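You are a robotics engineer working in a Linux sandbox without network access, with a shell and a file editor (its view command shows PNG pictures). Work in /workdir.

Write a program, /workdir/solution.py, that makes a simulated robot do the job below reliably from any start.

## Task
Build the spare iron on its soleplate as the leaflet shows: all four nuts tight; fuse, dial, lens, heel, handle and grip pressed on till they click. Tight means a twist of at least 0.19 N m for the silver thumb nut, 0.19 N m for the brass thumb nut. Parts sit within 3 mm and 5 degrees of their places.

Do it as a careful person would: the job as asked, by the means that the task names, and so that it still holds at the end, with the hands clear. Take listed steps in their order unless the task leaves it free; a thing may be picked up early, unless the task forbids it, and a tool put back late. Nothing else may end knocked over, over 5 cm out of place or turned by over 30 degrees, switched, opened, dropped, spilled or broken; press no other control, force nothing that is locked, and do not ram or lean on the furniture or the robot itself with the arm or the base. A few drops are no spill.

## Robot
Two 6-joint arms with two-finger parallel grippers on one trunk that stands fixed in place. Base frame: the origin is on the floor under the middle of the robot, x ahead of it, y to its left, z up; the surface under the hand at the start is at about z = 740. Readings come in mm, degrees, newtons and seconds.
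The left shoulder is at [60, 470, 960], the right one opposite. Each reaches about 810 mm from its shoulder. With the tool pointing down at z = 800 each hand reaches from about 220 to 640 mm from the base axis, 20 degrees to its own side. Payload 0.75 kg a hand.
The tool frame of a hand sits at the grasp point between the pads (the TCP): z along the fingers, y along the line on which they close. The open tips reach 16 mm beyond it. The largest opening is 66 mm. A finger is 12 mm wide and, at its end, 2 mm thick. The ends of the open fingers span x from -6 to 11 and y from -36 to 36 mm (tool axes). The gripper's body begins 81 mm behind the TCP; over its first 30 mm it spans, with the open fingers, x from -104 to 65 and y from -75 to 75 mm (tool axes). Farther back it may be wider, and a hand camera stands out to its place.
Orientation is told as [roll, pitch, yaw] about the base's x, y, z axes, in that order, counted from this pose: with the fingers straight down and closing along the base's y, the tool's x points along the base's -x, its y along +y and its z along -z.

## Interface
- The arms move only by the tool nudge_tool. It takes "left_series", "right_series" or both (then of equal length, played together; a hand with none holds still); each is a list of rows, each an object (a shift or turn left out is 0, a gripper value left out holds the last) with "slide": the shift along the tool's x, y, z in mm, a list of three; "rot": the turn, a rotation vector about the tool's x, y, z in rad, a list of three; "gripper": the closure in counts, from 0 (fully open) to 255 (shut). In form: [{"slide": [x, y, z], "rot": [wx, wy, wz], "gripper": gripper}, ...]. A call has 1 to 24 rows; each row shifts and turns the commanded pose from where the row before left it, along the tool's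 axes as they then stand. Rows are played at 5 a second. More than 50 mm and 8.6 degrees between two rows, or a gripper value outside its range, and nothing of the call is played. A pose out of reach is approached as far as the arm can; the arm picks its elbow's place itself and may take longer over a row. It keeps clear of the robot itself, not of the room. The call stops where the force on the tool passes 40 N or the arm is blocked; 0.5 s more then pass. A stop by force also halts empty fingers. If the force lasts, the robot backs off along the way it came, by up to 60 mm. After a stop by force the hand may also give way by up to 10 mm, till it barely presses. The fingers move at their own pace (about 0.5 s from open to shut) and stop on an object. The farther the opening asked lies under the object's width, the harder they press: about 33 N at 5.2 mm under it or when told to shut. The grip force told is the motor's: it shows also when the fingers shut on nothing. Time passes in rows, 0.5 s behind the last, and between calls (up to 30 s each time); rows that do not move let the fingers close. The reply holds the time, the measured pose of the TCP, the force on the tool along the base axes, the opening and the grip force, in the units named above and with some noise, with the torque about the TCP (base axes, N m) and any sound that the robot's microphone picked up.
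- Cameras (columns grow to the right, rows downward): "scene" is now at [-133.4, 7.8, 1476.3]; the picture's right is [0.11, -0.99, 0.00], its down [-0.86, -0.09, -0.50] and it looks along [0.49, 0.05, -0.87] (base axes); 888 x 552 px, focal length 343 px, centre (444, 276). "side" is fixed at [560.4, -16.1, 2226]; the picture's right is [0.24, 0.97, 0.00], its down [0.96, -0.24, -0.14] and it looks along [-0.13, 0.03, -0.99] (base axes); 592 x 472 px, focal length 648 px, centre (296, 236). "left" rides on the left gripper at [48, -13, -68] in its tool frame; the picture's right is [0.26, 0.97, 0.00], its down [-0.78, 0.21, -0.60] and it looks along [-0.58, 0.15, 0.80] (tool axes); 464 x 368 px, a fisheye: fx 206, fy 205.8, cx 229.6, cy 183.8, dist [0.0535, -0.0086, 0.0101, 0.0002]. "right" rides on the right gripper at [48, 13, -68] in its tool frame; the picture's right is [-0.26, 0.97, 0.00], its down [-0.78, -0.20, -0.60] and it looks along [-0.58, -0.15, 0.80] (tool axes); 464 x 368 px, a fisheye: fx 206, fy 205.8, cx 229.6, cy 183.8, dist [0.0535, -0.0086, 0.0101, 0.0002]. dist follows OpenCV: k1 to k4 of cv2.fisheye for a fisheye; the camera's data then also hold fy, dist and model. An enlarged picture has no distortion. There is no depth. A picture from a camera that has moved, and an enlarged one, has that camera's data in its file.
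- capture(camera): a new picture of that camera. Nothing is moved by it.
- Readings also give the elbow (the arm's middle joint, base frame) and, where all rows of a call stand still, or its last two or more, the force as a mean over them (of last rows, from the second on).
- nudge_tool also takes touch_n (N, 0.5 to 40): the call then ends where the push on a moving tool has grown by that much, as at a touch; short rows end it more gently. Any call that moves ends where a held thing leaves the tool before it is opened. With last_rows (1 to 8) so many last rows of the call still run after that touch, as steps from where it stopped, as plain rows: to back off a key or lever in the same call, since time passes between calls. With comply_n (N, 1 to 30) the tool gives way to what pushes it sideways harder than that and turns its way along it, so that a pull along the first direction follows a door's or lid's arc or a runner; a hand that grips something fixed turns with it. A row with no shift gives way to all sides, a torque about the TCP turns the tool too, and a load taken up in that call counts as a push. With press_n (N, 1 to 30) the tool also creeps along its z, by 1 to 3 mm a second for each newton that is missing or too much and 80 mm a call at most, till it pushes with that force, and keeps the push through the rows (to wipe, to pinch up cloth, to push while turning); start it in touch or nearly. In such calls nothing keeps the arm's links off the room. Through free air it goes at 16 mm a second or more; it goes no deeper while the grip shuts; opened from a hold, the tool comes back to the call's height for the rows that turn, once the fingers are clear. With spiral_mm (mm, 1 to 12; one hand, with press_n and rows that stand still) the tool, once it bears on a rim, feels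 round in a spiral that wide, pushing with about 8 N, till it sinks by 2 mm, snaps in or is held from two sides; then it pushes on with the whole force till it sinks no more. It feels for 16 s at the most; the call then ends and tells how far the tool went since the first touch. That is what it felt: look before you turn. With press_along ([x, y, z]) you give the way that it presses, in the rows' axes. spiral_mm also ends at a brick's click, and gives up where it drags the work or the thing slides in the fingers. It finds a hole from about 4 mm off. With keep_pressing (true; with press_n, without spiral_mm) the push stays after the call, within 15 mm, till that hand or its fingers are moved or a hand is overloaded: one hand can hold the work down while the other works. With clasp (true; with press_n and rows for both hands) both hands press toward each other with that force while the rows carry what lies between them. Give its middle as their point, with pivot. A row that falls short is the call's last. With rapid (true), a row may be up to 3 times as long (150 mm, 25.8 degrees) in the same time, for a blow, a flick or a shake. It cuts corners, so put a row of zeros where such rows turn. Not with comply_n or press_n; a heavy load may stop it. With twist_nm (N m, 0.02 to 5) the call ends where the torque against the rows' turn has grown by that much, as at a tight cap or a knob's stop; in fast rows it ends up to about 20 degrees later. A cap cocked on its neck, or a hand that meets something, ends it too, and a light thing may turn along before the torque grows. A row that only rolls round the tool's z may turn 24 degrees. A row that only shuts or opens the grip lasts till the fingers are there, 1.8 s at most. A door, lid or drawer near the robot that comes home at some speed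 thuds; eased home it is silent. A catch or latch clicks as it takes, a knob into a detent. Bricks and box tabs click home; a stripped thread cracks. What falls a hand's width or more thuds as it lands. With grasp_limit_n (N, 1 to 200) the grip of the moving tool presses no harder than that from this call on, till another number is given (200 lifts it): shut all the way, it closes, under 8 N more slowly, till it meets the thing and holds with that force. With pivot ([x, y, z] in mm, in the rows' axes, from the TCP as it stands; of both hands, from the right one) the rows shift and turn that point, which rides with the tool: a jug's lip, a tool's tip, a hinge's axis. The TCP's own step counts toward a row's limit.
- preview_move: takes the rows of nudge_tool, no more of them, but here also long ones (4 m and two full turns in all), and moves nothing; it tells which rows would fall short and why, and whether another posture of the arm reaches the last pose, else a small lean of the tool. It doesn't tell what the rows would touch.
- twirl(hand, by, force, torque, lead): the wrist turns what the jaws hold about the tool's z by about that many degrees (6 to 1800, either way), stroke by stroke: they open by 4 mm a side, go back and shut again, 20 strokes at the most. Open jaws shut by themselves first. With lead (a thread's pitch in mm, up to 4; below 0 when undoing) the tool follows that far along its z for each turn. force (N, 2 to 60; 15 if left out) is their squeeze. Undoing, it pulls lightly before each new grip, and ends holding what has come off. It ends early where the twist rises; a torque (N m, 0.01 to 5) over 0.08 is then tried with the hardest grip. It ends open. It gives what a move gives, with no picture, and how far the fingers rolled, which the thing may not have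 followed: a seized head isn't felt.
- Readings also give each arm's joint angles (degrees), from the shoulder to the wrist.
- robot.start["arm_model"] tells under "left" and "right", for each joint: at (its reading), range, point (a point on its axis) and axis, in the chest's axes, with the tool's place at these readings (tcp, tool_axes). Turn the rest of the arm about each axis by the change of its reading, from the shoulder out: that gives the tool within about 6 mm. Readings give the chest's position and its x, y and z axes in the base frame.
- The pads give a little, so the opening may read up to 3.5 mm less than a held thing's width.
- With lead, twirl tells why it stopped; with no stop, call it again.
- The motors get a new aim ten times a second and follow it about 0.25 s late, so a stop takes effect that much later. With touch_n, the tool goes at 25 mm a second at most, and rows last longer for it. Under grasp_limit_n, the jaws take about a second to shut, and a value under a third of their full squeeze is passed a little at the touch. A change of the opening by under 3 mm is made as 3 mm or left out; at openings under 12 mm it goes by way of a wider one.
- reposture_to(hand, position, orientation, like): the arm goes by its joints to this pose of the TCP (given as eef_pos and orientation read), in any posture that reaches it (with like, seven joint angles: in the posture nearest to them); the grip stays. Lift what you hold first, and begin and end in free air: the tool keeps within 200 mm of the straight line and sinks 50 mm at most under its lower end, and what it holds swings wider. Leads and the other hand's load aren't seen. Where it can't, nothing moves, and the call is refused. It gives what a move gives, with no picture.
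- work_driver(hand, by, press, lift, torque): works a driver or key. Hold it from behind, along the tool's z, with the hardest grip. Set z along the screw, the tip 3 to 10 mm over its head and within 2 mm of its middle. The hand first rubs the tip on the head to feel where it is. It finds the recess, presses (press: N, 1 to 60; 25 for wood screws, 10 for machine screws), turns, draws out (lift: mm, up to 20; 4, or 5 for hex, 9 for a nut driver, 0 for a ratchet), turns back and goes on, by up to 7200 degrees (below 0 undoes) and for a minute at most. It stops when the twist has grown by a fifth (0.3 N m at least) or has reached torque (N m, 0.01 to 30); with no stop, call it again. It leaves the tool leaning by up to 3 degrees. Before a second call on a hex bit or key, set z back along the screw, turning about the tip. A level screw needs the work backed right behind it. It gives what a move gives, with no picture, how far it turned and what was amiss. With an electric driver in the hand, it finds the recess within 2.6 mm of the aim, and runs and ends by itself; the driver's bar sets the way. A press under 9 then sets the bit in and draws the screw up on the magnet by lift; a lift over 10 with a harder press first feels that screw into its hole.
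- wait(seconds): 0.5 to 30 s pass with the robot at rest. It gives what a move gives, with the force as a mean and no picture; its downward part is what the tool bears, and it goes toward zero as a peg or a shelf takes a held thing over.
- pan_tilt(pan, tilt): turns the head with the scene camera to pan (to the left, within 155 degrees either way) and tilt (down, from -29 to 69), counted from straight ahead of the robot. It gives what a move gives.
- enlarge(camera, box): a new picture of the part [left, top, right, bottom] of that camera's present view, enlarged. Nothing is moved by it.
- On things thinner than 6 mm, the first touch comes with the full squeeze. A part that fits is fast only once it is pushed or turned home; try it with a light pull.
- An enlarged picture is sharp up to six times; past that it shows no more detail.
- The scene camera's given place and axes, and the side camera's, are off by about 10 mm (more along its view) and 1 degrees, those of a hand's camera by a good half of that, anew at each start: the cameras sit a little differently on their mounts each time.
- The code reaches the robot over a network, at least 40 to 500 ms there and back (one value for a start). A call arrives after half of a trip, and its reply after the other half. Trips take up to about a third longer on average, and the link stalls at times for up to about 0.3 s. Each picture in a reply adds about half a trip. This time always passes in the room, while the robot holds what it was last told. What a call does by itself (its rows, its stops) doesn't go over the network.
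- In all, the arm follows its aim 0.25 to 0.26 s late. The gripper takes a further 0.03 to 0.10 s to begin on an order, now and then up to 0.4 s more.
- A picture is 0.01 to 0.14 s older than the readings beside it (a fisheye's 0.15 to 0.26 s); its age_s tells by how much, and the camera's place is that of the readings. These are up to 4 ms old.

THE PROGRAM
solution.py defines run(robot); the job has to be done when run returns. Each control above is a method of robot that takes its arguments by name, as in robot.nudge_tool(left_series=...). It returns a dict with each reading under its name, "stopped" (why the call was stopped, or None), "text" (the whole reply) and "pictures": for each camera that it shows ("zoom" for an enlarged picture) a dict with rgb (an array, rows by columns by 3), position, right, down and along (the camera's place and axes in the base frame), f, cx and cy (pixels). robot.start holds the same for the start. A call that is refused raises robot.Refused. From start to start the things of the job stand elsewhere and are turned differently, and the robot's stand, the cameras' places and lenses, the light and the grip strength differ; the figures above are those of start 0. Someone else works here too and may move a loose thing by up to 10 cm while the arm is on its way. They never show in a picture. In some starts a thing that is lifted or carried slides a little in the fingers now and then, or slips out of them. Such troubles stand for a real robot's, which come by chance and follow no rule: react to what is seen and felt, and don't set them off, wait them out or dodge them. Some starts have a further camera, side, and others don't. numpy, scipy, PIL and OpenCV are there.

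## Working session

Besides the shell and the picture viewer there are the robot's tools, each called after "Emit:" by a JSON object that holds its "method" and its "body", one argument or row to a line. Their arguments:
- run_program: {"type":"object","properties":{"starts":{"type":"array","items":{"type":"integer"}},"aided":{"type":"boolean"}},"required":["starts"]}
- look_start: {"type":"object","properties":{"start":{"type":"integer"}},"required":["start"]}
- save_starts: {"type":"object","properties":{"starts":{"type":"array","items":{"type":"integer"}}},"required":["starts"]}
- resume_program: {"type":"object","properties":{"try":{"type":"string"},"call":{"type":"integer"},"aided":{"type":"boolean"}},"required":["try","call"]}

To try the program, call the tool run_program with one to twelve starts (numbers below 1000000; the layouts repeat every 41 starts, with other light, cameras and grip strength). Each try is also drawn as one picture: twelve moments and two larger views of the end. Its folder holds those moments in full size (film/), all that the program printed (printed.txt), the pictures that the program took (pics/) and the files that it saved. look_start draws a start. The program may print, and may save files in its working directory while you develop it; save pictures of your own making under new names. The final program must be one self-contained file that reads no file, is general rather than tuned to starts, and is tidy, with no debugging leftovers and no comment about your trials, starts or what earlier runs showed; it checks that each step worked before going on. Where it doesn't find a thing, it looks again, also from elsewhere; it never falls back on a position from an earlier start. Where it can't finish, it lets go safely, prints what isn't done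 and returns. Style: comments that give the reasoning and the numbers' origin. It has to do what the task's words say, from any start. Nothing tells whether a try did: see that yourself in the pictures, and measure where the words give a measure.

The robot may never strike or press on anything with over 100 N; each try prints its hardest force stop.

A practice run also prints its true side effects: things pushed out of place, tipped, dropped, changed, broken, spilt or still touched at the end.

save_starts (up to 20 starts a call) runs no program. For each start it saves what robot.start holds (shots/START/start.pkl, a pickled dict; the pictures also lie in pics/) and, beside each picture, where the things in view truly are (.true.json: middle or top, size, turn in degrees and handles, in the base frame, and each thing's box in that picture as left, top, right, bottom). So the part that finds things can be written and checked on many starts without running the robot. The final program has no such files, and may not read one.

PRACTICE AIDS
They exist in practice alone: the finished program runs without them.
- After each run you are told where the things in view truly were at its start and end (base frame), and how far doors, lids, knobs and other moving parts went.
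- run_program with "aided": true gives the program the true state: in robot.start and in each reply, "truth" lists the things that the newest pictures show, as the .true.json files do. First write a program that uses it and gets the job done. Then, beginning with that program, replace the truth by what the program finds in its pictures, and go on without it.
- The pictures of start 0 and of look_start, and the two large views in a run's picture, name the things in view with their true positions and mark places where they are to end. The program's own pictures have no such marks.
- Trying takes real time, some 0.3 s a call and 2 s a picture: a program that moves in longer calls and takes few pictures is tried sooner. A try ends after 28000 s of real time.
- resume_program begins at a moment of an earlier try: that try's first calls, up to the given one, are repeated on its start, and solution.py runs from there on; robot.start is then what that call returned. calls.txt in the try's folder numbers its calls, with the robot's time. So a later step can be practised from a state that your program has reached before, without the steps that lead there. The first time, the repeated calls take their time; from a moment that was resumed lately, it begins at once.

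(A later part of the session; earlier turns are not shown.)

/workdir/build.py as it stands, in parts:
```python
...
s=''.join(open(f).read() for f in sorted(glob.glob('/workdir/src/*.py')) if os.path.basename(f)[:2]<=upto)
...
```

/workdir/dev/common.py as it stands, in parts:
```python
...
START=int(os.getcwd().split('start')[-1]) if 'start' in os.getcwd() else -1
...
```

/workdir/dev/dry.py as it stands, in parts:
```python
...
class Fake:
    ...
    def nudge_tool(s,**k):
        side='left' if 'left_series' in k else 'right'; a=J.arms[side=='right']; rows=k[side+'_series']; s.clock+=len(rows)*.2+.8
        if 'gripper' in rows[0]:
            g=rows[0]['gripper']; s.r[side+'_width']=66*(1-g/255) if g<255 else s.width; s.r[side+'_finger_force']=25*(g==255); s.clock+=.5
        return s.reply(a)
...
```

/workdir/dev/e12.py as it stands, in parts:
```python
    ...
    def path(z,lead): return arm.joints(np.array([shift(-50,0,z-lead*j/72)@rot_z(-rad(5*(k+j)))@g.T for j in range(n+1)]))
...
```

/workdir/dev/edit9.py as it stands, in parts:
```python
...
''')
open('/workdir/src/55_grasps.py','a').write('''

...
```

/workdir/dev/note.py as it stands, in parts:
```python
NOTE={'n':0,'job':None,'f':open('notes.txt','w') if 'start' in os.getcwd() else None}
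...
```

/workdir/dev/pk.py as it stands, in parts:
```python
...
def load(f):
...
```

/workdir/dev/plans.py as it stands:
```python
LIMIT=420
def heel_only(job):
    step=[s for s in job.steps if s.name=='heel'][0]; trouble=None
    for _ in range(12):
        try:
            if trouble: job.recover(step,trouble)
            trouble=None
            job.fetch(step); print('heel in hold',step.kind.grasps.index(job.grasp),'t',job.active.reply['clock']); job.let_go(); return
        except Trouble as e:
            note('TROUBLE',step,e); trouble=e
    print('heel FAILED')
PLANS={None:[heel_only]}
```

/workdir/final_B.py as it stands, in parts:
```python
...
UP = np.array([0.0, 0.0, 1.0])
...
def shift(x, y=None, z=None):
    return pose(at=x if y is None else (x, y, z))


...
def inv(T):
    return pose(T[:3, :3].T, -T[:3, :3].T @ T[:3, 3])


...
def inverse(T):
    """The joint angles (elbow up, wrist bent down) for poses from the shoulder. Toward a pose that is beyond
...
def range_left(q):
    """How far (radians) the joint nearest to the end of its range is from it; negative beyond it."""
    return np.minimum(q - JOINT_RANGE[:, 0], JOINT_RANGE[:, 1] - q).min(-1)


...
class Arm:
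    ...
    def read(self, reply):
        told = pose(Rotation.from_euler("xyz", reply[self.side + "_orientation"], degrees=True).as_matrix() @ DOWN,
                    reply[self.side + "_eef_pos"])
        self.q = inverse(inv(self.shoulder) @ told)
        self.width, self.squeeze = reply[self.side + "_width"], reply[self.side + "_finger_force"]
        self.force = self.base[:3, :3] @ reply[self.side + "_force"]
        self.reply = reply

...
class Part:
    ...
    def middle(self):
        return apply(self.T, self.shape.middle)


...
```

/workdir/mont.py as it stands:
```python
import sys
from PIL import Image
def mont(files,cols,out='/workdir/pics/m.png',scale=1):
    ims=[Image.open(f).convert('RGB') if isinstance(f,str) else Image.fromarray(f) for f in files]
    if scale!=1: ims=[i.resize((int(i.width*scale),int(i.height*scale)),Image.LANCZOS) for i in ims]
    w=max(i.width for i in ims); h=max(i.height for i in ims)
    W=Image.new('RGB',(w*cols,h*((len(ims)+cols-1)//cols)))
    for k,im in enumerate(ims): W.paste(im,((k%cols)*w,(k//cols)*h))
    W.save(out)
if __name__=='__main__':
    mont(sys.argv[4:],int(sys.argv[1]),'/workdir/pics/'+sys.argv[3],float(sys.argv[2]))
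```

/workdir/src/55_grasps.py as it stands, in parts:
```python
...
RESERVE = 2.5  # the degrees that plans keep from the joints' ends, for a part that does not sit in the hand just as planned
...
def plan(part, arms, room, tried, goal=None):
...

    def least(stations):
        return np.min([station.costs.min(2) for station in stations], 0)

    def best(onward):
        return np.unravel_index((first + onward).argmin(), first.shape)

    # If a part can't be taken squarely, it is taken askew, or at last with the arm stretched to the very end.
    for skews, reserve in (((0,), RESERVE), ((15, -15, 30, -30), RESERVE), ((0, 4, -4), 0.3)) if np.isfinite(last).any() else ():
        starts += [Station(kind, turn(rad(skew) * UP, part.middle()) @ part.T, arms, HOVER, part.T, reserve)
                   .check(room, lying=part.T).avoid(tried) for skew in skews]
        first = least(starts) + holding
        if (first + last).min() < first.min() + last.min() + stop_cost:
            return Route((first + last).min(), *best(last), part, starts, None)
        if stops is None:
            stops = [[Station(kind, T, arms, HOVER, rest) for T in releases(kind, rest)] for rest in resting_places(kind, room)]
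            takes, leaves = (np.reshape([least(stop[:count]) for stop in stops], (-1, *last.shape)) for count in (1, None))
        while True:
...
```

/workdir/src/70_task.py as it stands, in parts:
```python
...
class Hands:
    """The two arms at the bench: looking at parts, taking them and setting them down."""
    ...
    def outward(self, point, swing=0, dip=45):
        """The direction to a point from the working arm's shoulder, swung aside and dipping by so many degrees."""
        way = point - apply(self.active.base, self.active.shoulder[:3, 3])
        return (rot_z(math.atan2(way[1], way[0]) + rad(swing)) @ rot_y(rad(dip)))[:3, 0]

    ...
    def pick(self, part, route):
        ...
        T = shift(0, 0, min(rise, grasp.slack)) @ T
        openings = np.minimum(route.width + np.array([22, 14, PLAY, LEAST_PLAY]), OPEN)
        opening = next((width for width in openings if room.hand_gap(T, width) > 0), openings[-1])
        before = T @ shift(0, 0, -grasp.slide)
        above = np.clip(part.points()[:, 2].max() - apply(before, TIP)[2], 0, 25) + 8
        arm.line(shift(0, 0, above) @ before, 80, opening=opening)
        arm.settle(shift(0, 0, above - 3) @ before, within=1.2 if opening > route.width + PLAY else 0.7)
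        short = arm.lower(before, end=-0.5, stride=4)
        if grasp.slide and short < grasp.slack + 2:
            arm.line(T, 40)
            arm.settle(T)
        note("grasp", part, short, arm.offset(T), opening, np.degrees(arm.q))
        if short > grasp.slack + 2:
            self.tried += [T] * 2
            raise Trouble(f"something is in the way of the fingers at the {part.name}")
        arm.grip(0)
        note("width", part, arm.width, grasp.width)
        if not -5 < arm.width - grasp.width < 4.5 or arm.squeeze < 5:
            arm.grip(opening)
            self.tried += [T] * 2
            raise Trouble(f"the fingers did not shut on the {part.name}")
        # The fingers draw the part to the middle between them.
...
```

Emit:
{"method": "run_program", "body": {
  "starts": [175,93,216,257,298,339],
  "aided": true
}}

```text
start 175: the program ran to its end; ended at 158 s after 104 calls; force stops 0; side effects: none; picture: runs/033_start175/film.png
truly, at the start (base frame, mm): brown heating element middle [452.0, 249.0, 758.0], turned -90.0 degrees; white insulating plate middle [540.0, 249.0, 758.0], turned -90.0 degrees; black pressure plate middle [697.0, 288.0, 757.0], turned 7.0 degrees; white spacer middle [366.0, 387.0, 748.0], turned 91.0 degrees; white spacer middle [494.0, 33.0, 747.0], turned 2.0 degrees; blue thermostat middle [703.0, 166.0, 760.0], turned -107.0 degrees; white terminal block middle [575.0, 65.0, 758.0], turned 131.0 degrees; teal skirt middle [606.0, -385.0, 760.0], turned -90.0 degrees; cream hood middle [470.0, -382.0, 767.0], turned -90.0 degrees; silver thumb nut middle [324.0, 186.0, 745.0], turned 77.0 degrees; silver thumb nut middle [367.0, 94.0, 753.0], turned -89.0 degrees; red fuse middle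 [595.0, 290.0, 755.0], turned 158.0 degrees; brass thumb nut middle [358.0, -446.0, 753.0], turned -10.0 degrees; brass thumb nut middle [371.0, -544.0, 753.0], turned -90.0 degrees; heat dial middle [486.0, -532.0, 754.0], turned 10.0 degrees; orange lamp lens middle [412.0, -518.0, 754.0], turned -75.0 degrees
truly, at the end (base frame, mm): brown heating element middle [452.0, 249.0, 758.0], turned -90.0 degrees; white insulating plate middle [540.0, 249.0, 758.0], turned -90.0 degrees; black pressure plate middle [697.0, 288.0, 757.0], turned 7.0 degrees; white spacer middle [366.0, 387.0, 748.0], turned 91.0 degrees; white spacer middle [494.0, 33.0, 747.0], turned 2.0 degrees; blue thermostat middle [703.0, 166.0, 760.0], turned -107.0 degrees; white terminal block middle [575.0, 65.0, 758.0], turned 131.0 degrees; teal skirt middle [606.0, -385.0, 760.0], turned -90.0 degrees; cream hood middle [470.0, -382.0, 767.0], turned -90.0 degrees; silver thumb nut middle [324.0, 186.0, 745.0], turned 77.0 degrees; silver thumb nut middle [367.0, 94.0, 753.0], turned -89.0 degrees; red fuse middle [595.0, 290.0, 755.0], turned 158.0 degrees; brass thumb nut middle [358.0, -446.0, 753.0], turned -10.0 degrees; brass thumb nut middle [371.0, -544.0, 753.0], turned -90.0 degrees; heat dial middle [486.0, -532.0, 754.0], turned 10.0 degrees; orange lamp lens middle [412.0, -518.0, 754.0], turned -75.0 degrees
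heel in hold 54 t 136.3
 cpu 23 mem 338

start 93: the program ran to its end; ended at 129 s after 94 calls; force stops 0; side effects: none; picture: runs/033_start93/film.png
truly, at the start (base frame, mm): brown heating element middle [452.0, 249.0, 758.0], turned -90.0 degrees; white insulating plate middle [540.0, 249.0, 758.0], turned -90.0 degrees; black pressure plate middle [697.0, 288.0, 757.0], turned 7.0 degrees; white spacer middle [366.0, 387.0, 748.0], turned 91.0 degrees; white spacer middle [494.0, 33.0, 747.0], turned 2.0 degrees; blue thermostat middle [703.0, 166.0, 760.0], turned -107.0 degrees; white terminal block middle [575.0, 65.0, 758.0], turned 131.0 degrees; teal skirt middle [606.0, -385.0, 760.0], turned -90.0 degrees; cream hood middle [470.0, -382.0, 767.0], turned -90.0 degrees; silver thumb nut middle [324.0, 186.0, 745.0], turned 77.0 degrees; silver thumb nut middle [367.0, 94.0, 753.0], turned -89.0 degrees; red fuse middle [595.0, 290.0, 755.0], turned 158.0 degrees; brass thumb nut middle [358.0, -446.0, 753.0], turned -10.0 degrees; brass thumb nut middle [371.0, -544.0, 753.0], turned -90.0 degrees; heat dial middle [486.0, -532.0, 754.0], turned 10.0 degrees; orange lamp lens middle [412.0, -518.0, 754.0], turned -75.0 degrees
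truly, at the end (base frame, mm): brown heating element middle [452.0, 249.0, 758.0], turned -90.0 degrees; white insulating plate middle [540.0, 249.0, 758.0], turned -90.0 degrees; black pressure plate middle [697.0, 288.0, 757.0], turned 7.0 degrees; white spacer middle [366.0, 387.0, 748.0], turned 91.0 degrees; white spacer middle [494.0, 33.0, 747.0], turned 2.0 degrees; blue thermostat middle [703.0, 166.0, 760.0], turned -107.0 degrees; white terminal block middle [575.0, 65.0, 758.0], turned 131.0 degrees; teal skirt middle [606.0, -385.0, 760.0], turned -90.0 degrees; cream hood middle [470.0, -382.0, 767.0], turned -90.0 degrees; silver thumb nut middle [324.0, 186.0, 745.0], turned 77.0 degrees; silver thumb nut middle [367.0, 94.0, 753.0], turned -89.0 degrees; red fuse middle [595.0, 290.0, 755.0], turned 158.0 degrees; brass thumb nut middle [358.0, -446.0, 753.0], turned -10.0 degrees; brass thumb nut middle [371.0, -544.0, 753.0], turned -90.0 degrees; heat dial middle [486.0, -532.0, 754.0], turned 10.0 degrees; orange lamp lens middle [412.0, -518.0, 754.0], turned -75.0 degrees
heel in hold 55 t 115.8
 cpu 22 mem 341

start 216: the program ran to its end; ended at 141 s after 96 calls; force stops 0; side effects: none; picture: runs/033_start216/film.png
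truly, at the start (base frame, mm): brown heating element middle [452.0, 249.0, 758.0], turned -90.0 degrees; white insulating plate middle [540.0, 249.0, 758.0], turned -90.0 degrees; black pressure plate middle [697.0, 288.0, 757.0], turned 7.0 degrees; white spacer middle [366.0, 387.0, 748.0], turned 91.0 degrees; white spacer middle [494.0, 33.0, 747.0], turned 2.0 degrees; blue thermostat middle [703.0, 166.0, 760.0], turned -107.0 degrees; white terminal block middle [575.0, 65.0, 758.0], turned 131.0 degrees; teal skirt middle [606.0, -385.0, 760.0], turned -90.0 degrees; cream hood middle [470.0, -382.0, 767.0], turned -90.0 degrees; silver thumb nut middle [324.0, 186.0, 745.0], turned 77.0 degrees; silver thumb nut middle [367.0, 94.0, 753.0], turned -89.0 degrees; red fuse middle [595.0, 290.0, 755.0], turned 158.0 degrees; brass thumb nut middle [358.0, -446.0, 753.0], turned -10.0 degrees; brass thumb nut middle [371.0, -544.0, 753.0], turned -90.0 degrees; heat dial middle [486.0, -532.0, 754.0], turned 10.0 degrees; orange lamp lens middle [412.0, -518.0, 754.0], turned -75.0 degrees
truly, at the end (base frame, mm): brown heating element middle [452.0, 249.0, 758.0], turned -90.0 degrees; white insulating plate middle [540.0, 249.0, 758.0], turned -90.0 degrees; black pressure plate middle [697.0, 288.0, 757.0], turned 7.0 degrees; white spacer middle [366.0, 387.0, 748.0], turned 91.0 degrees; white spacer middle [494.0, 33.0, 747.0], turned 2.0 degrees; blue thermostat middle [703.0, 166.0, 760.0], turned -107.0 degrees; white terminal block middle [575.0, 65.0, 758.0], turned 131.0 degrees; teal skirt middle [606.0, -385.0, 760.0], turned -90.0 degrees; cream hood middle [470.0, -382.0, 767.0], turned -90.0 degrees; silver thumb nut middle [324.0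, 186.0, 745.0], turned 77.0 degrees; silver thumb nut middle [367.0, 94.0, 753.0], turned -89.0 degrees; red fuse middle [595.0, 290.0, 755.0], turned 158.0 degrees; brass thumb nut middle [358.0, -446.0, 753.0], turned -10.0 degrees; brass thumb nut middle [371.0, -544.0, 753.0], turned -90.0 degrees; heat dial middle [486.0, -532.0, 754.0], turned 10.0 degrees; orange lamp lens middle [412.0, -518.0, 754.0], turned -75.0 degrees
heel in hold 55 t 125.0
 cpu 21 mem 341

start 257: the program ran to its end; ended at 136 s after 88 calls; force stops 0; side effects: none; picture: runs/033_start257/film.png
truly, at the start (base frame, mm): brown heating element middle [452.0, 249.0, 758.0], turned -90.0 degrees; white insulating plate middle [540.0, 249.0, 758.0], turned -90.0 degrees; black pressure plate middle [697.0, 288.0, 757.0], turned 7.0 degrees; white spacer middle [366.0, 387.0, 748.0], turned 91.0 degrees; white spacer middle [494.0, 33.0, 747.0], turned 2.0 degrees; blue thermostat middle [703.0, 166.0, 760.0], turned -107.0 degrees; white terminal block middle [575.0, 65.0, 758.0], turned 131.0 degrees; teal skirt middle [606.0, -385.0, 760.0], turned -90.0 degrees; cream hood middle [470.0, -382.0, 767.0], turned -90.0 degrees; silver thumb nut middle [324.0, 186.0, 745.0], turned 77.0 degrees; silver thumb nut middle [367.0, 94.0, 753.0], turned -89.0 degrees; red fuse middle [595.0, 290.0, 755.0], turned 158.0 degrees; brass thumb nut middle [358.0, -446.0, 753.0], turned -10.0 degrees; brass thumb nut middle [371.0, -544.0, 753.0], turned -90.0 degrees; heat dial middle [486.0, -532.0, 754.0], turned 10.0 degrees; orange lamp lens middle [412.0, -518.0, 754.0], turned -75.0 degrees
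truly, at the end (base frame, mm): brown heating element middle [452.0, 249.0, 758.0], turned -90.0 degrees; white insulating plate middle [540.0, 249.0, 758.0], turned -90.0 degrees; black pressure plate middle [697.0, 288.0, 757.0], turned 7.0 degrees; white spacer middle [366.0, 387.0, 748.0], turned 91.0 degrees; white spacer middle [494.0, 33.0, 747.0], turned 2.0 degrees; blue thermostat middle [703.0, 166.0, 760.0], turned -107.0 degrees; white terminal block middle [575.0, 65.0, 758.0], turned 131.0 degrees; teal skirt middle [606.0, -385.0, 760.0], turned -90.0 degrees; cream hood middle [470.0, -382.0, 767.0], turned -90.0 degrees; silver thumb nut middle [324.0, 186.0, 745.0], turned 77.0 degrees; silver thumb nut middle [367.0, 94.0, 753.0], turned -89.0 degrees; red fuse middle [595.0, 290.0, 755.0], turned 158.0 degrees; brass thumb nut middle [358.0, -446.0, 753.0], turned -10.0 degrees; brass thumb nut middle [371.0, -544.0, 753.0], turned -90.0 degrees; heat dial middle [486.0, -532.0, 754.0], turned 10.0 degrees; orange lamp lens middle [412.0, -518.0, 754.0], turned -75.0 degrees
heel in hold 54 t 119.0
 cpu 19 mem 342

start 298: the program ran to its end; ended at 132 s after 84 calls; force stops 0; side effects: none; picture: runs/033_start298/film.png
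truly, at the start (base frame, mm): brown heating element middle [452.0, 249.0, 758.0], turned -90.0 degrees; white insulating plate middle [540.0, 249.0, 758.0], turned -90.0 degrees; black pressure plate middle [697.0, 288.0, 757.0], turned 7.0 degrees; white spacer middle [366.0, 387.0, 748.0], turned 91.0 degrees; white spacer middle [494.0, 33.0, 747.0], turned 2.0 degrees; blue thermostat middle [703.0, 166.0, 760.0], turned -107.0 degrees; white terminal block middle [575.0, 65.0, 758.0], turned 131.0 degrees; teal skirt middle [606.0, -385.0, 760.0], turned -90.0 degrees; cream hood middle [470.0, -382.0, 767.0], turned -90.0 degrees; silver thumb nut middle [324.0, 186.0, 745.0], turned 77.0 degrees; silver thumb nut middle [367.0, 94.0, 753.0], turned -89.0 degrees; red fuse middle [595.0, 290.0, 755.0], turned 158.0 degrees; brass thumb nut middle [358.0, -446.0, 753.0], turned -10.0 degrees; brass thumb nut middle [371.0, -544.0, 753.0], turned -90.0 degrees; heat dial middle [486.0, -532.0, 754.0], turned 10.0 degrees; orange lamp lens middle [412.0, -518.0, 754.0], turned -75.0 degrees
truly, at the end (base frame, mm): brown heating element middle [452.0, 249.0, 758.0], turned -90.0 degrees; white insulating plate middle [540.0, 249.0, 758.0], turned -90.0 degrees; black pressure plate middle [697.0, 288.0, 757.0], turned 7.0 degrees; white spacer middle [366.0, 387.0, 748.0], turned 91.0 degrees; white spacer middle [494.0, 33.0, 747.0], turned 2.0 degrees; blue thermostat middle [703.0, 166.0, 760.0], turned -107.0 degrees; white terminal block middle [575.0, 65.0, 758.0], turned 131.0 degrees; teal skirt middle [606.0, -385.0, 760.0], turned -90.0 degrees; cream hood middle [470.0, -382.0, 767.0], turned -90.0 degrees; silver thumb nut middle [324.0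, 186.0, 745.0], turned 77.0 degrees; silver thumb nut middle [367.0, 94.0, 753.0], turned -89.0 degrees; red fuse middle [595.0, 290.0, 755.0], turned 158.0 degrees; brass thumb nut middle [358.0, -446.0, 753.0], turned -10.0 degrees; brass thumb nut middle [371.0, -544.0, 753.0], turned -90.0 degrees; heat dial middle [486.0, -532.0, 754.0], turned 10.0 degrees; orange lamp lens middle [412.0, -518.0, 754.0], turned -75.0 degrees
heel in hold 55 t 117.1
 cpu 19 mem 338

start 339: the program ran to its end; ended at 144 s after 90 calls; force stops 0; side effects: none; picture: runs/033_start339/film.png
truly, at the start (base frame, mm): brown heating element middle [452.0, 249.0, 758.0], turned -90.0 degrees; white insulating plate middle [540.0, 249.0, 758.0], turned -90.0 degrees; black pressure plate middle [697.0, 288.0, 757.0], turned 7.0 degrees; white spacer middle [366.0, 387.0, 748.0], turned 91.0 degrees; white spacer middle [494.0, 33.0, 747.0], turned 2.0 degrees; blue thermostat middle [703.0, 166.0, 760.0], turned -107.0 degrees; white terminal block middle [575.0, 65.0, 758.0], turned 131.0 degrees; teal skirt middle [606.0, -384.0, 760.0], turned -90.0 degrees; cream hood middle [470.0, -382.0, 767.0], turned -90.0 degrees; silver thumb nut middle [324.0, 186.0, 745.0], turned 77.0 degrees; silver thumb nut middle [367.0, 94.0, 753.0], turned -89.0 degrees; red fuse middle [595.0, 290.0, 755.0], turned 158.0 degrees; brass thumb nut middle [358.0, -446.0, 753.0], turned -10.0 degrees; brass thumb nut middle [371.0, -544.0, 753.0], turned -90.0 degrees; heat dial middle [486.0, -532.0, 754.0], turned 10.0 degrees; orange lamp lens middle [412.0, -518.0, 754.0], turned -75.0 degrees
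truly, at the end (base frame, mm): brown heating element middle [452.0, 249.0, 758.0], turned -90.0 degrees; white insulating plate middle [540.0, 249.0, 758.0], turned -90.0 degrees; black pressure plate middle [697.0, 288.0, 757.0], turned 7.0 degrees; white spacer middle [366.0, 387.0, 748.0], turned 91.0 degrees; white spacer middle [494.0, 33.0, 747.0], turned 2.0 degrees; blue thermostat middle [703.0, 166.0, 760.0], turned -107.0 degrees; white terminal block middle [575.0, 65.0, 758.0], turned 131.0 degrees; teal skirt middle [606.0, -384.0, 760.0], turned -90.0 degrees; cream hood middle [470.0, -382.0, 767.0], turned -90.0 degrees; silver thumb nut middle [324.0, 186.0, 745.0], turned 77.0 degrees; silver thumb nut middle [367.0, 94.0, 753.0], turned -89.0 degrees; red fuse middle [595.0, 290.0, 755.0], turned 158.0 degrees; brass thumb nut middle [358.0, -446.0, 753.0], turned -10.0 degrees; brass thumb nut middle [371.0, -544.0, 753.0], turned -90.0 degrees; heat dial middle [486.0, -532.0, 754.0], turned 10.0 degrees; orange lamp lens middle [412.0, -518.0, 754.0], turned -75.0 degrees
heel in hold 55 t 124.9
 cpu 21 mem 342
```

```bash
cd /workdir; cp final_B.py solution.py; for s in 175 93 216 257 298 339; do echo == $s; grep -E "route|grasp|width|TROUBLE|examine heel" runs/033_start$s/notes.txt | head -4 | cut -c1-200; grep -c -i "out of reach" runs/033_start$s/spy.txt; done; cat runs/032_start175/pics/1155_right.json; ls runs/033_start175/pics | sort -n | tr '\n' ' '; grep -n -i -B1 "short\|reach" runs/033_start*/spy.txt runs/031_start*/spy.txt | cut -c1-600 | head -20
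```

```text
== 175
#38 t66 r route heel 23.9 1 106 [  60.6 -131.7    9.2]
#42 t73 r examine heel [1] sup 0.80 n363 step [1.8 0.2 1.7] [0.7 0.3 0.4]
#50 t80 r grasp heel -0.6 [-0.1 -1.4 -0.6] 66.0 [  7.3  68.6  45.1 -52.2  12.6  57.1]
#51 t82 r width heel 61.9 60.1
0
== 93
#38 t60 r route heel 23.8 1 106 [  -2.6 -167.2    9.2]
#42 t67 r examine heel [1] sup 0.81 n347 step [ 0.5 -0.4 -0.6] [0.7 1.  1.3]
#52 t76 r grasp heel -1.3 [ 0.4 -1.  -1.3] 66.0 [  6.9  68.3  46.3 -53.1  10.6  57.8]
#53 t78 r width heel 63.4 60.1
0
== 216
#38 t65 r route heel 23.8 1 106 [  -2.6 -167.2    9.2]
#42 t72 r examine heel [1] sup 0.80 n331 step [-1.  -1.2  1.2] [1.2 1.  1. ]
#51 t81 r grasp heel -3.4 [-0.9 -0.5 -3.4] 66.0 [  7.3  68.6  46.5 -60.3  10.7  65.3]
#52 t83 r width heel 64.6 60.1
0
== 257
#33 t64 r route heel 23.8 1 106 [  60.6 -131.7    9.2]
#37 t70 r examine heel [1] sup 0.80 n350 step [-0.7 -1.2  1.5] [0.7 1.2 1.2]
#44 t77 r grasp heel -0.1 [-0.2  0.1 -0.1] 66.0 [  6.9  68.5  45.7 -52.4  10.9  57.5]
#45 t79 r width heel 62.1 60.1
0
== 298
#32 t62 r route heel 23.8 1 106 [  -2.6 -167.2    9.2]
#36 t69 r examine heel [1] sup 0.79 n340 step [ 0.2 -0.1  1.1] [1.6 0.5 0.7]
#44 t77 r grasp heel -1.6 [ 0.  -0.9 -1.6] 66.0 [  7.3  68.5  46.1 -58.4  11.7  63.4]
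#45 t78 r width heel 63.1 60.1
0
== 339
#33 t65 r route heel 23.8 1 106 [  -2.6 -167.2    9.2]
#37 t71 r examine heel [1] sup 0.78 n330 step [-1.4  0.1  1.1] [2.2 0.8 1.8]
#43 t78 r grasp heel 0.2 [-0.1 -1.3  0.2] 66.0 [  7.1  67.6  48.3 -66.7   9.8  71.1]
#44 t80 r width heel 62.3 60.1
0
{"position": [717.5, -386.1, 827.4], "right": [0.2863, 0.9381, 0.1951], "down": [-0.1096, -0.1702, 0.9793], "along": [0.9519, -0.3017, 0.054], "f": 206.0, "cx": 229.6, "cy": 183.8, "fy": 205.8, "dist": [0.0535, -0.0086, 0.0101, 0.0002], "model": "fisheye", "age_s": 0.182}000_left.json 000_left.png 000_right.json 000_right.png 000_scene.json 000_scene.png 000_side.json 000_side.png 004_scene.json 004_scene.png 005_zoom.json 005_zoom.png 006_zoom.json 006_zoom.png 007_zoom.json 007_zoom.png 008_zoom.json 008_zoom.png 009_zoom.json 009_zoom.png 010_zoom.json 010_zoom.png 011_zoom.json 011_zoom.png 012_zoom.json 012_zoom.png 013_zoom.json 013_zoom.png 014_zoom.json 014_zoom.png 015_zoom.json 015_zoom.png 016_zoom.json 016_zoom.png 019_left.json 019_left.png 022_left.json 022_left.png 023_left.json 023_left.png 027_left.json 027_left.png 029_left.json 029_left.png 032_left.json 032_left.png 036_right.json 036_right.png 037_right.json 037_right.png 040_right.json 040_right.png 042_right.json 042_right.png 045_right.json 045_right.png 049_zoom.json 049_zoom.png 050_right.json 050_right.png 074_zoom.json 074_zoom.png 079_zoom.json 079_zoom.png 080_right.json 080_right.png 094_zoom.json 094_zoom.png 095_right.json 095_right.png 108_zoom.json 108_zoom.png 113_zoom.json 113_zoom.png 114_right.json 114_right.png 
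```

```bash
cd /workdir; export OMP_NUM_THREADS=1 OPENBLAS_NUM_THREADS=1; cat > dev/q175.py <<'E'
import json,sys,pickle,numpy as np
sys.path.insert(0,'/workdir')
import final_B as S
np.set_printoptions(suppress=True,precision=1,linewidth=200)
def camT(p):
    d=json.load(open(p)); T=np.eye(4); R=np.column_stack([d['right'],d['down'],d['along']]); u,_,v=np.linalg.svd(R); T[:3,:3]=u@v; T[:3,3]=d['position']; return T
M=np.eye(4); R=np.column_stack([[-0.26,0.97,0],[-0.78,-0.2,-0.6],[-0.58,-0.15,0.8]]); u,_,v=np.linalg.svd(R); M[:3,:3]=u@v; M[:3,3]=(48,13,-68)
sh=S.shift(60,-470,960)
for p in sys.argv[1:]:
    T=camT(p)@S.inv(M); print(p,T[:3,3],np.degrees(S.inverse(S.inv(sh)@T)))
E
python3 dev/q175.py runs/032_start175/pics/1155_right.json runs/033_start175/pics/050_right.json runs/033_start175/pics/074_zoom.json runs/032_start175/pics/1179_right.json; sed -n '/^#42 /,/^#53 /p' runs/033_start175/spy.txt | cut -c1-420;  sed -n '/^#39 /,/^#41 /p' runs/033_start175/spy.txt | cut -c1-420
```

```text
runs/032_start175/pics/1155_right.json [ 797.7 -411.7  831. ] [  8.6  63.7  45.6 -46.5  21.1  53.4]
runs/033_start175/pics/050_right.json [ 802.7 -408.7  832.9] [  7.7  64.1  45.1 -40.5  17.7  45. ]
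runs/033_start175/pics/074_zoom.json [ 802.3 -409.4  823.2] [  7.4  64.6  46.6 -45.4  14.7  50.4]
runs/032_start175/pics/1179_right.json [ 777.2 -458.7  811.5] [ 0.8 61.  49.1  1.3 23.7 -1.7]
#42 capture {'camera': 'right'}
#43 nudge_tool {'right_series': 3}
   clock: 74.4 | left_force: [2.7, 1.3, -0.2] | left_torque: [0.03, -0.07, -0.02] | left_width: 65.9 | left_finger_force: 0.2 | left_joint angles: [-16.3, -35.6, 0.0, 123.5, 0.1, 91.8, -16.3] | right_force: [1.4, 1.1, 2.0] | right_torque: [-0.05, 0.21, -0.2] | right_width: 65.9 | right_finger_force: 0.0 | right_joint angles: [7.4, 65.2, 0.0, 46.2, -45.7, 14.3, 50.3] | right joints allow a turn about the tool's z of: 
#44 nudge_tool {'right_series': 1}
   clock: 75.2 | left_force: [2.4, -0.3, 0.2] | left_torque: [0.02, -0.03, -0.03] | left_width: 65.9 | left_finger_force: 0.1 | left_joint angles: [-16.3, -35.6, 0.0, 123.5, 0.1, 91.8, -16.3] | right_force: [-11.2, -3.5, 6.9] | right_torque: [-0.07, 0.18, -0.21] | right_width: 65.9 | right_finger_force: 0.0 | right_joint angles: [7.4, 65.7, 0.0, 46.2, -45.8, 14.1, 50.6] | right joints allow a turn about the tool's z 
#45 nudge_tool {'right_series': 1}
   clock: 76.2 | left_force: [2.2, 0.7, 0.3] | left_torque: [0.06, -0.05, 0.0] | left_width: 65.9 | left_finger_force: 0.0 | left_joint angles: [-16.3, -35.6, 0.0, 123.5, 0.1, 91.8, -16.3] | right_force: [-1.7, -1.0, -0.5] | right_torque: [-0.03, 0.18, -0.18] | right_width: 65.9 | right_finger_force: 0.1 | right_joint angles: [7.4, 65.7, 0.0, 45.7, -46.5, 14.2, 51.2] | right joints allow a turn about the tool's z of:
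#46 nudge_tool {'right_series': 1}
   clock: 77.1 | left_force: [2.6, 0.2, 0.7] | left_torque: [0.06, -0.02, -0.01] | left_width: 65.9 | left_finger_force: 0.0 | left_joint angles: [-16.3, -35.6, 0.0, 123.5, 0.1, 91.8, -16.3] | right_force: [-4.9, -2.2, 5.7] | right_torque: [-0.02, 0.04, -0.1] | right_width: 65.9 | right_finger_force: 0.1 | right_joint angles: [7.4, 66.0, 0.0, 45.7, -47.9, 14.1, 52.5] | right joints allow a turn about the tool's z of:
#47 nudge_tool {'right_series': 1}
   clock: 77.9 | left_force: [2.7, 1.2, 0.1] | left_torque: [0.05, -0.01, 0.01] | left_width: 65.9 | left_finger_force: 0.1 | left_joint angles: [-16.3, -35.6, 0.0, 123.5, 0.1, 91.8, -16.3] | right_force: [-12.2, -2.8, 6.6] | right_torque: [-0.16, 0.17, -0.17] | right_width: 65.9 | right_finger_force: 0.1 | right_joint angles: [7.4, 66.6, 0.0, 45.6, -47.8, 13.8, 52.5] | right joints allow a turn about the tool's z of
#48 nudge_tool {'right_series': 1}
   clock: 78.7 | left_force: [2.2, 0.8, 0.1] | left_torque: [0.06, -0.06, -0.01] | left_width: 65.9 | left_finger_force: 0.0 | left_joint angles: [-16.3, -35.7, 0.0, 123.5, 0.1, 91.8, -16.3] | right_force: [-10.4, -3.6, 7.7] | right_torque: [-0.08, 0.17, -0.21] | right_width: 65.9 | right_finger_force: 0.0 | right_joint angles: [7.3, 67.3, 0.0, 45.4, -48.5, 13.3, 53.3] | right joints allow a turn about the tool's z o
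#49 nudge_tool {'right_series': 1}
   clock: 79.5 | left_force: [1.5, 1.2, -0.4] | left_torque: [0.06, -0.06, -0.01] | left_width: 65.9 | left_finger_force: 0.0 | left_joint angles: [-16.3, -35.7, 0.0, 123.5, 0.1, 91.8, -16.3] | right_force: [-9.8, -3.1, 7.8] | right_torque: [-0.06, 0.15, -0.23] | right_width: 65.9 | right_finger_force: 0.1 | right_joint angles: [7.3, 68.0, 0.0, 45.2, -50.6, 13.1, 55.5] | right joints allow a turn about the tool's z o
#50 nudge_tool {'right_series': 1}
   clock: 80.3 | left_force: [2.6, 0.2, 1.4] | left_torque: [0.02, -0.03, 0.02] | left_width: 65.9 | left_finger_force: 0.1 | left_joint angles: [-16.3, -35.7, 0.0, 123.5, 0.1, 91.8, -16.3] | right_force: [-8.4, -3.4, 8.6] | right_torque: [-0.05, 0.14, -0.22] | right_width: 65.9 | right_finger_force: 0.1 | right_joint angles: [7.3, 68.7, 0.0, 45.0, -52.2, 12.7, 57.0] | right joints allow a turn about the tool's z of:
#51 nudge_tool {'right_series': 2}
   clock: 81.8 | left_force: [1.8, 1.1, 0.3] | left_torque: [0.04, -0.02, -0.04] | left_width: 65.9 | left_finger_force: 0.1 | left_joint angles: [-16.3, -35.7, 0.0, 123.5, 0.1, 91.8, -16.3] | right_force: [9.0, 4.0, -4.7] | right_torque: [-0.17, 0.16, -0.2] | right_width: 61.9 | right_finger_force: 33.2 | right_joint angles: [7.3, 68.9, 0.0, 44.7, -53.0, 12.7, 57.7] | right joints allow a turn about the tool's z of:
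#52 nudge_tool {'right_series': 1}
   clock: 82.6 | left_force: [2.0, 1.5, 0.3] | left_torque: [0.03, -0.04, -0.03] | left_width: 65.9 | left_finger_force: 0.1 | left_joint angles: [-16.3, -35.7, 0.0, 123.5, 0.1, 91.8, -16.3] | right_force: [11.5, 3.9, -10.7] | right_torque: [0.01, -0.19, 0.22] | right_width: 61.9 | right_finger_force: 33.2 | right_joint angles: [7.3, 68.7, 0.0, 45.0, -51.3, 12.7, 56.0] | right joints allow a turn about the tool's z o
#53 nudge_tool {'right_series': 1}
#39 nudge_tool {'right_series': 19}
   clock: 71.8 | left_force: [3.5, 0.0, -0.6] | left_torque: [0.07, -0.1, -0.02] | left_width: 65.9 | left_finger_force: 0.1 | left_joint angles: [-16.3, -35.6, 0.0, 123.5, 0.1, 91.8, -16.3] | right_force: [-13.9, -3.6, 6.5] | right_torque: [-0.01, 0.24, -0.16] | right_width: 65.9 | right_finger_force: 0.1 | right_joint angles: [7.8, 64.2, 0.0, 45.2, -41.0, 17.3, 45.4] | right joints allow a turn about the tool's z o
#40 nudge_tool {'right_series': 1}
   clock: 72.6 | left_force: [3.2, 0.3, 0.1] | left_torque: [0.04, -0.05, 0.01] | left_width: 65.9 | left_finger_force: 0.0 | left_joint angles: [-16.3, -35.6, 0.0, 123.5, 0.1, 91.8, -16.3] | right_force: [-3.2, -0.4, 0.0] | right_torque: [0.06, -0.06, 0.03] | right_width: 65.9 | right_finger_force: 0.0 | right_joint angles: [7.8, 64.3, 0.0, 45.1, -40.7, 17.5, 45.0] | right joints allow a turn about the tool's z of: 
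#41 enlarge {'camera': 'right', 'box': [29, 0, 329, 300]}
```

```bash
cd /workdir; cat > solution.py <<'E'
def run(robot):
    print(robot.start["stopped"])
    print(robot.start["text"])
    robot.capture(camera="right")
E
```

```text
(no output)
```

Emit:
{"method": "resume_program", "body": {
  "try": "032_start175",
  "call": 1101
}}

```text
start 175: the program ran to its end; ended at 1696 s after 1 calls; force stops 0; side effects: none; picture: runs/034_start175/film.png
truly, at the start (base frame, mm): brown heating element middle [452.0, 249.0, 758.0], turned -90.0 degrees; white insulating plate middle [540.0, 249.0, 758.0], turned -90.0 degrees; black pressure plate middle [697.0, 288.0, 757.0], turned 7.0 degrees; white spacer middle [366.0, 387.0, 748.0], turned 91.0 degrees; white spacer middle [494.0, 33.0, 747.0], turned 2.0 degrees; blue thermostat middle [703.0, 166.0, 760.0], turned -107.0 degrees; white terminal block middle [575.0, 65.0, 758.0], turned 131.0 degrees; teal skirt middle [606.0, -385.0, 760.0], turned -90.0 degrees; cream hood middle [470.0, -382.0, 767.0], turned -90.0 degrees; silver thumb nut middle [324.0, 186.0, 745.0], turned 77.0 degrees; silver thumb nut middle [367.0, 94.0, 753.0], turned -89.0 degrees; red fuse middle [595.0, 290.0, 755.0], turned 158.0 degrees; brass thumb nut middle [358.0, -446.0, 753.0], turned -10.0 degrees; brass thumb nut middle [371.0, -544.0, 753.0], turned -90.0 degrees; heat dial middle [486.0, -532.0, 754.0], turned 10.0 degrees; orange lamp lens middle [412.0, -518.0, 754.0], turned -75.0 degrees
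truly, at the end (base frame, mm): brown heating element middle [528.0, -113.0, 768.0], turned -90.0 degrees; white insulating plate middle [528.0, -113.0, 772.0], turned -90.0 degrees; black pressure plate middle [528.0, -113.0, 781.0], turned -90.0 degrees; white spacer middle [529.0, -63.0, 801.0], turned -125.0 degrees; white spacer middle [527.0, -142.0, 801.0], turned 36.0 degrees; blue thermostat middle [528.0, -102.0, 802.0], turned 89.0 degrees; white terminal block middle [529.0, -31.0, 776.0], turned 90.0 degrees; teal skirt middle [528.0, -111.0, 772.0], turned -90.0 degrees; cream hood middle [529.0, -109.0, 804.0], turned -89.0 degrees; silver thumb nut middle [528.0, -142.0, 787.0], turned 147.0 degrees; silver thumb nut middle [529.0, -62.0, 787.0], turned 138.0 degrees; red fuse middle [529.0, -31.0, 787.0], turned 87.0 degrees; brass thumb nut middle [528.0, -142.0, 819.0], turned 47.0 degrees; brass thumb nut middle [529.0, -62.0, 819.0], turned 4.0 degrees; heat dial middle [486.0, -532.0, 754.0], turned 10.0 degrees; orange lamp lens middle [412.0, -518.0, 754.0], turned -75.0 degrees
None
clock: 1696.1
left_eef_pos: [225.4, 519.3, 1052.2]
left_orientation: [0.4, -0.5, 0.6]
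left_force: [0.1, 0.8, 0.3]
left_torque: [-0.03, 0.02, 0.0]
left_width: 41.4
left_finger_force: 0.0
left_joint angles: [-16.3, -36.2, 0.0, 123.4, -0.3, 92.3, -15.8]
left_elbow: [-63.9, 433.9, 1237.0]
right_eef_pos: [804.0, -409.0, 794.0]
right_orientation: [-3.1, -59.6, -6.6]
right_force: [3.7, 1.9, 1.5]
right_torque: [-0.06, 0.14, -0.24]
right_width: 65.9
right_finger_force: 0.1
right_joint angles: [9.0, 70.3, 0.0, 41.2, -58.8, 19.4, 65.4]
right_elbow: [358.9, -421.9, 1005.0]
right hand out of reach, approached as far as the arm can: row 1 (row 1: joint 2 at its end (1 is at the shoulder); short by 4.0 mm and 0.0 degrees)
right joints allow a turn about the tool's z of: [110.0, -240.0]
chest position: [-0.1, 0.1, 960.1]
chest axes: [[1.0, 0.0, 0.0], [0.0, 1.0, 0.0], [0.0, 0.0, 1.0]]
head pan, tilt: [0.0, 49.9]
```

```bash
cd /workdir; cp final_B.py solution.py; ls runs | tail -2
```

```text
033_start93
034_start175
```

```bash
cd /workdir; cat > solution.py <<'E'
import numpy as np
from scipy.spatial.transform import Rotation
def run(robot):
    r=robot.start
    R=Rotation.from_euler("xyz", r["right_orientation"], degrees=True).as_matrix()@np.diag([-1.,1,-1])
    def go(d,g,n=1):
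        r=robot.nudge_tool(right_series=[{"slide":(R.T@np.array(d,float)/n).tolist(),"gripper":g}]*n)
        print(r["right_eef_pos"],r["right_width"],r["right_finger_force"],r["stopped"],r["right_joint angles"])
    go((0,0,0),255,2)
    robot.capture(camera="right")
    go((0,0,40),255,4)
    robot.capture(camera="right")
    go((-100,0,0),255,6)
    robot.capture(camera="right")
E
```

```text
(no output)
```

Emit:
{"method": "resume_program", "body": {
  "try": "032_start175",
  "call": 1101
}}

```text
start 175: the program ran to its end; ended at 1701 s after 6 calls; force stops 0; side effects: dry heel is still touched; picture: runs/035_start175/film.png
truly, at the start (base frame, mm): brown heating element middle [452.0, 249.0, 758.0], turned -90.0 degrees; white insulating plate middle [540.0, 249.0, 758.0], turned -90.0 degrees; black pressure plate middle [697.0, 288.0, 757.0], turned 7.0 degrees; white spacer middle [366.0, 387.0, 748.0], turned 91.0 degrees; white spacer middle [494.0, 33.0, 747.0], turned 2.0 degrees; blue thermostat middle [703.0, 166.0, 760.0], turned -107.0 degrees; white terminal block middle [575.0, 65.0, 758.0], turned 131.0 degrees; teal skirt middle [606.0, -385.0, 760.0], turned -90.0 degrees; cream hood middle [470.0, -382.0, 767.0], turned -90.0 degrees; silver thumb nut middle [324.0, 186.0, 745.0], turned 77.0 degrees; silver thumb nut middle [367.0, 94.0, 753.0], turned -89.0 degrees; red fuse middle [595.0, 290.0, 755.0], turned 158.0 degrees; brass thumb nut middle [358.0, -446.0, 753.0], turned -10.0 degrees; brass thumb nut middle [371.0, -544.0, 753.0], turned -90.0 degrees; heat dial middle [486.0, -532.0, 754.0], turned 10.0 degrees; orange lamp lens middle [412.0, -518.0, 754.0], turned -75.0 degrees
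truly, at the end (base frame, mm): blue thermostat middle [528.0, -102.0, 802.0], turned 89.0 degrees; teal skirt middle [528.0, -111.0, 772.0], turned -90.0 degrees; cream hood middle [529.0, -109.0, 804.0], turned -89.0 degrees; brass thumb nut middle [528.0, -142.0, 819.0], turned 47.0 degrees; brass thumb nut middle [529.0, -62.0, 819.0], turned 4.0 degrees; heat dial middle [486.0, -532.0, 754.0], turned 10.0 degrees; orange lamp lens middle [412.0, -518.0, 754.0], turned -75.0 degrees; teal heel rest middle [704.0, -410.0, 772.0], turned -8.0 degrees; cream handle middle [338.0, -335.0, 775.0], turned 113.0 degrees; teal grip cover middle [375.0, 261.0, 762.0], turned -90.0 degrees; board of case parts middle [506.0, -422.0, 771.0], turned -90.0 degrees; green shorts middle [946.0, -438.0, 777.0], its own corners (two of the hem, then the upper outer ends) [[908.0, -414.0, 741.0], [927.0, -500.0, 742.0], [977.0, -462.0, 742.0], [992.0, -413.0, 741.0]], the middle of its top edge [1038.0, -432.0, 746.0], 24% lying open; iron leaflet middle [811.0, -99.0, 873.0], turned -84.0 degrees; small blue lace top middle [944.0, -626.0, 772.0], its own corners (two of the hem, then the upper outer ends) [[865.0, -633.0, 746.0], [879.0, -582.0, 741.0], [950.0, -546.0, 781.0], [1021.0, -632.0, 741.0]], the middle of its top edge [957.0, -584.0, 799.0], 13% lying open; grey assembly nest middle [528.0, -111.0, 749.0], turned -90.0 degrees; soleplate middle [528.0, -111.0, 789.0], turned -91.0 degrees
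[804.2, -408.3, 794.0] 58.6 32.2 None [9.1, 70.3, 0.0, 41.4, -60.2, 19.0, 66.9]
[796.3, -407.9, 797.4] 58.4 32.8 None [9.1, 67.8, 0.0, 44.2, -53.3, 20.0, 60.0]
[698.7, -409.6, 806.4] 58.4 32.4 None [10.7, 47.6, 0.0, 85.2, -115.2, 19.2, 126.1]
```

```bash
cd /workdir; cp final_B.py solution.py; ls runs | tail -1; ls runs/035*/pics; python3 mont.py 3 1 ab4.png $(ls runs/035*/pics/*_right.png | tail -3)
```

```text
035_start175
1169_right.json
1169_right.png
1171_right.json
1171_right.png
1173_right.json
1173_right.png
```

View /workdir/pics/ab4.png

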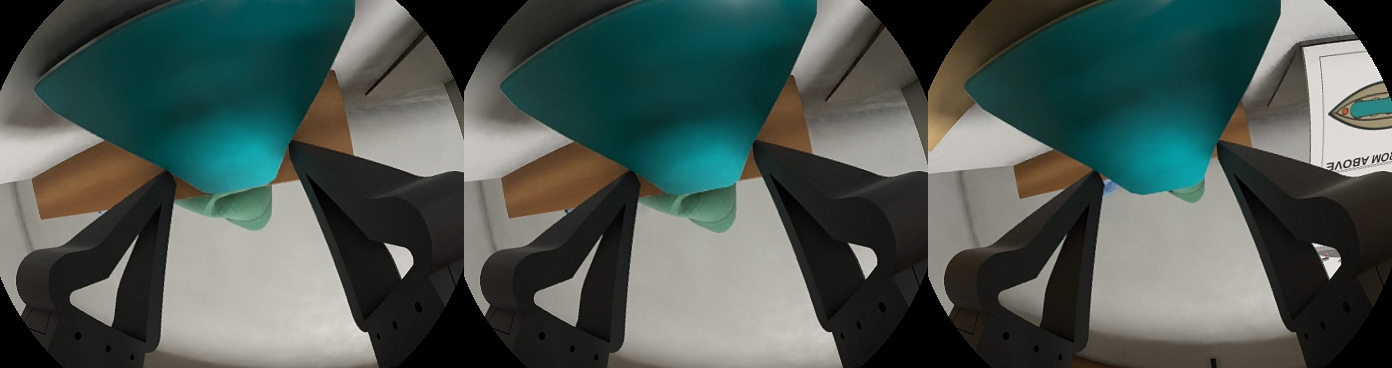

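```bash
cd /workdir; cp -r src src_032; python3 - <<'E'
p='src/70_task.py'; s=open(p).read()
old='''        if grasp.slide and short < grasp.slack + 2:
'''
new='''        # With a joint at the end of its range the hand stays a little high by itself, and may catch the part even so.
        down = short < grasp.slack + (7 if range_left(arm.q) < 0 else 2)
        if grasp.slide and down:
'''
assert s.count(old)==1; s=s.replace(old,new)
old='''        if short > grasp.slack + 2:
'''
assert s.count(old)==1; s=s.replace(old,'''        if not down:
''')
open(p,'w').write(s)
p='src/55_grasps.py'; s=open(p).read()
old='''    for skews, reserve in (((0,), RESERVE), ((15, -15, 30, -30), RESERVE), ((0, 4, -4), 0.3)) if np.isfinite(last).any() else ():
'''
new='''    resorts = ((0,), RESERVE), ((15, -15, 30, -30), RESERVE), ((0, 4, -4), 0.3), ((0, 4, -4), -0.5)
    for skews, reserve in resorts if np.isfinite(last).any() else ():
'''
assert s.count(old)==1; s=s.replace(old,new); open(p,'w').write(s)
E
cat > dev/bias.py <<'E'
_examine=Hands.examine
def examine_biased(s,part):
    ok=_examine(s,part)
    if ok and part.name=='heel' and part.middle()[1]>200 and not NOTE.get('biased'):
        NOTE['biased']=1; part.T=shift({0:5,1:6,2:7,3:4}[(START//41)%4]*s.outward(part.middle(),0,0)-1.5*UP)@part.T
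    return ok
Hands.examine=examine_biased
E
python3 build.py 99 dev/common.py dev/note.py dev/plans.py dev/bias.py dev/e15.py
```

```text
3007 lines
```

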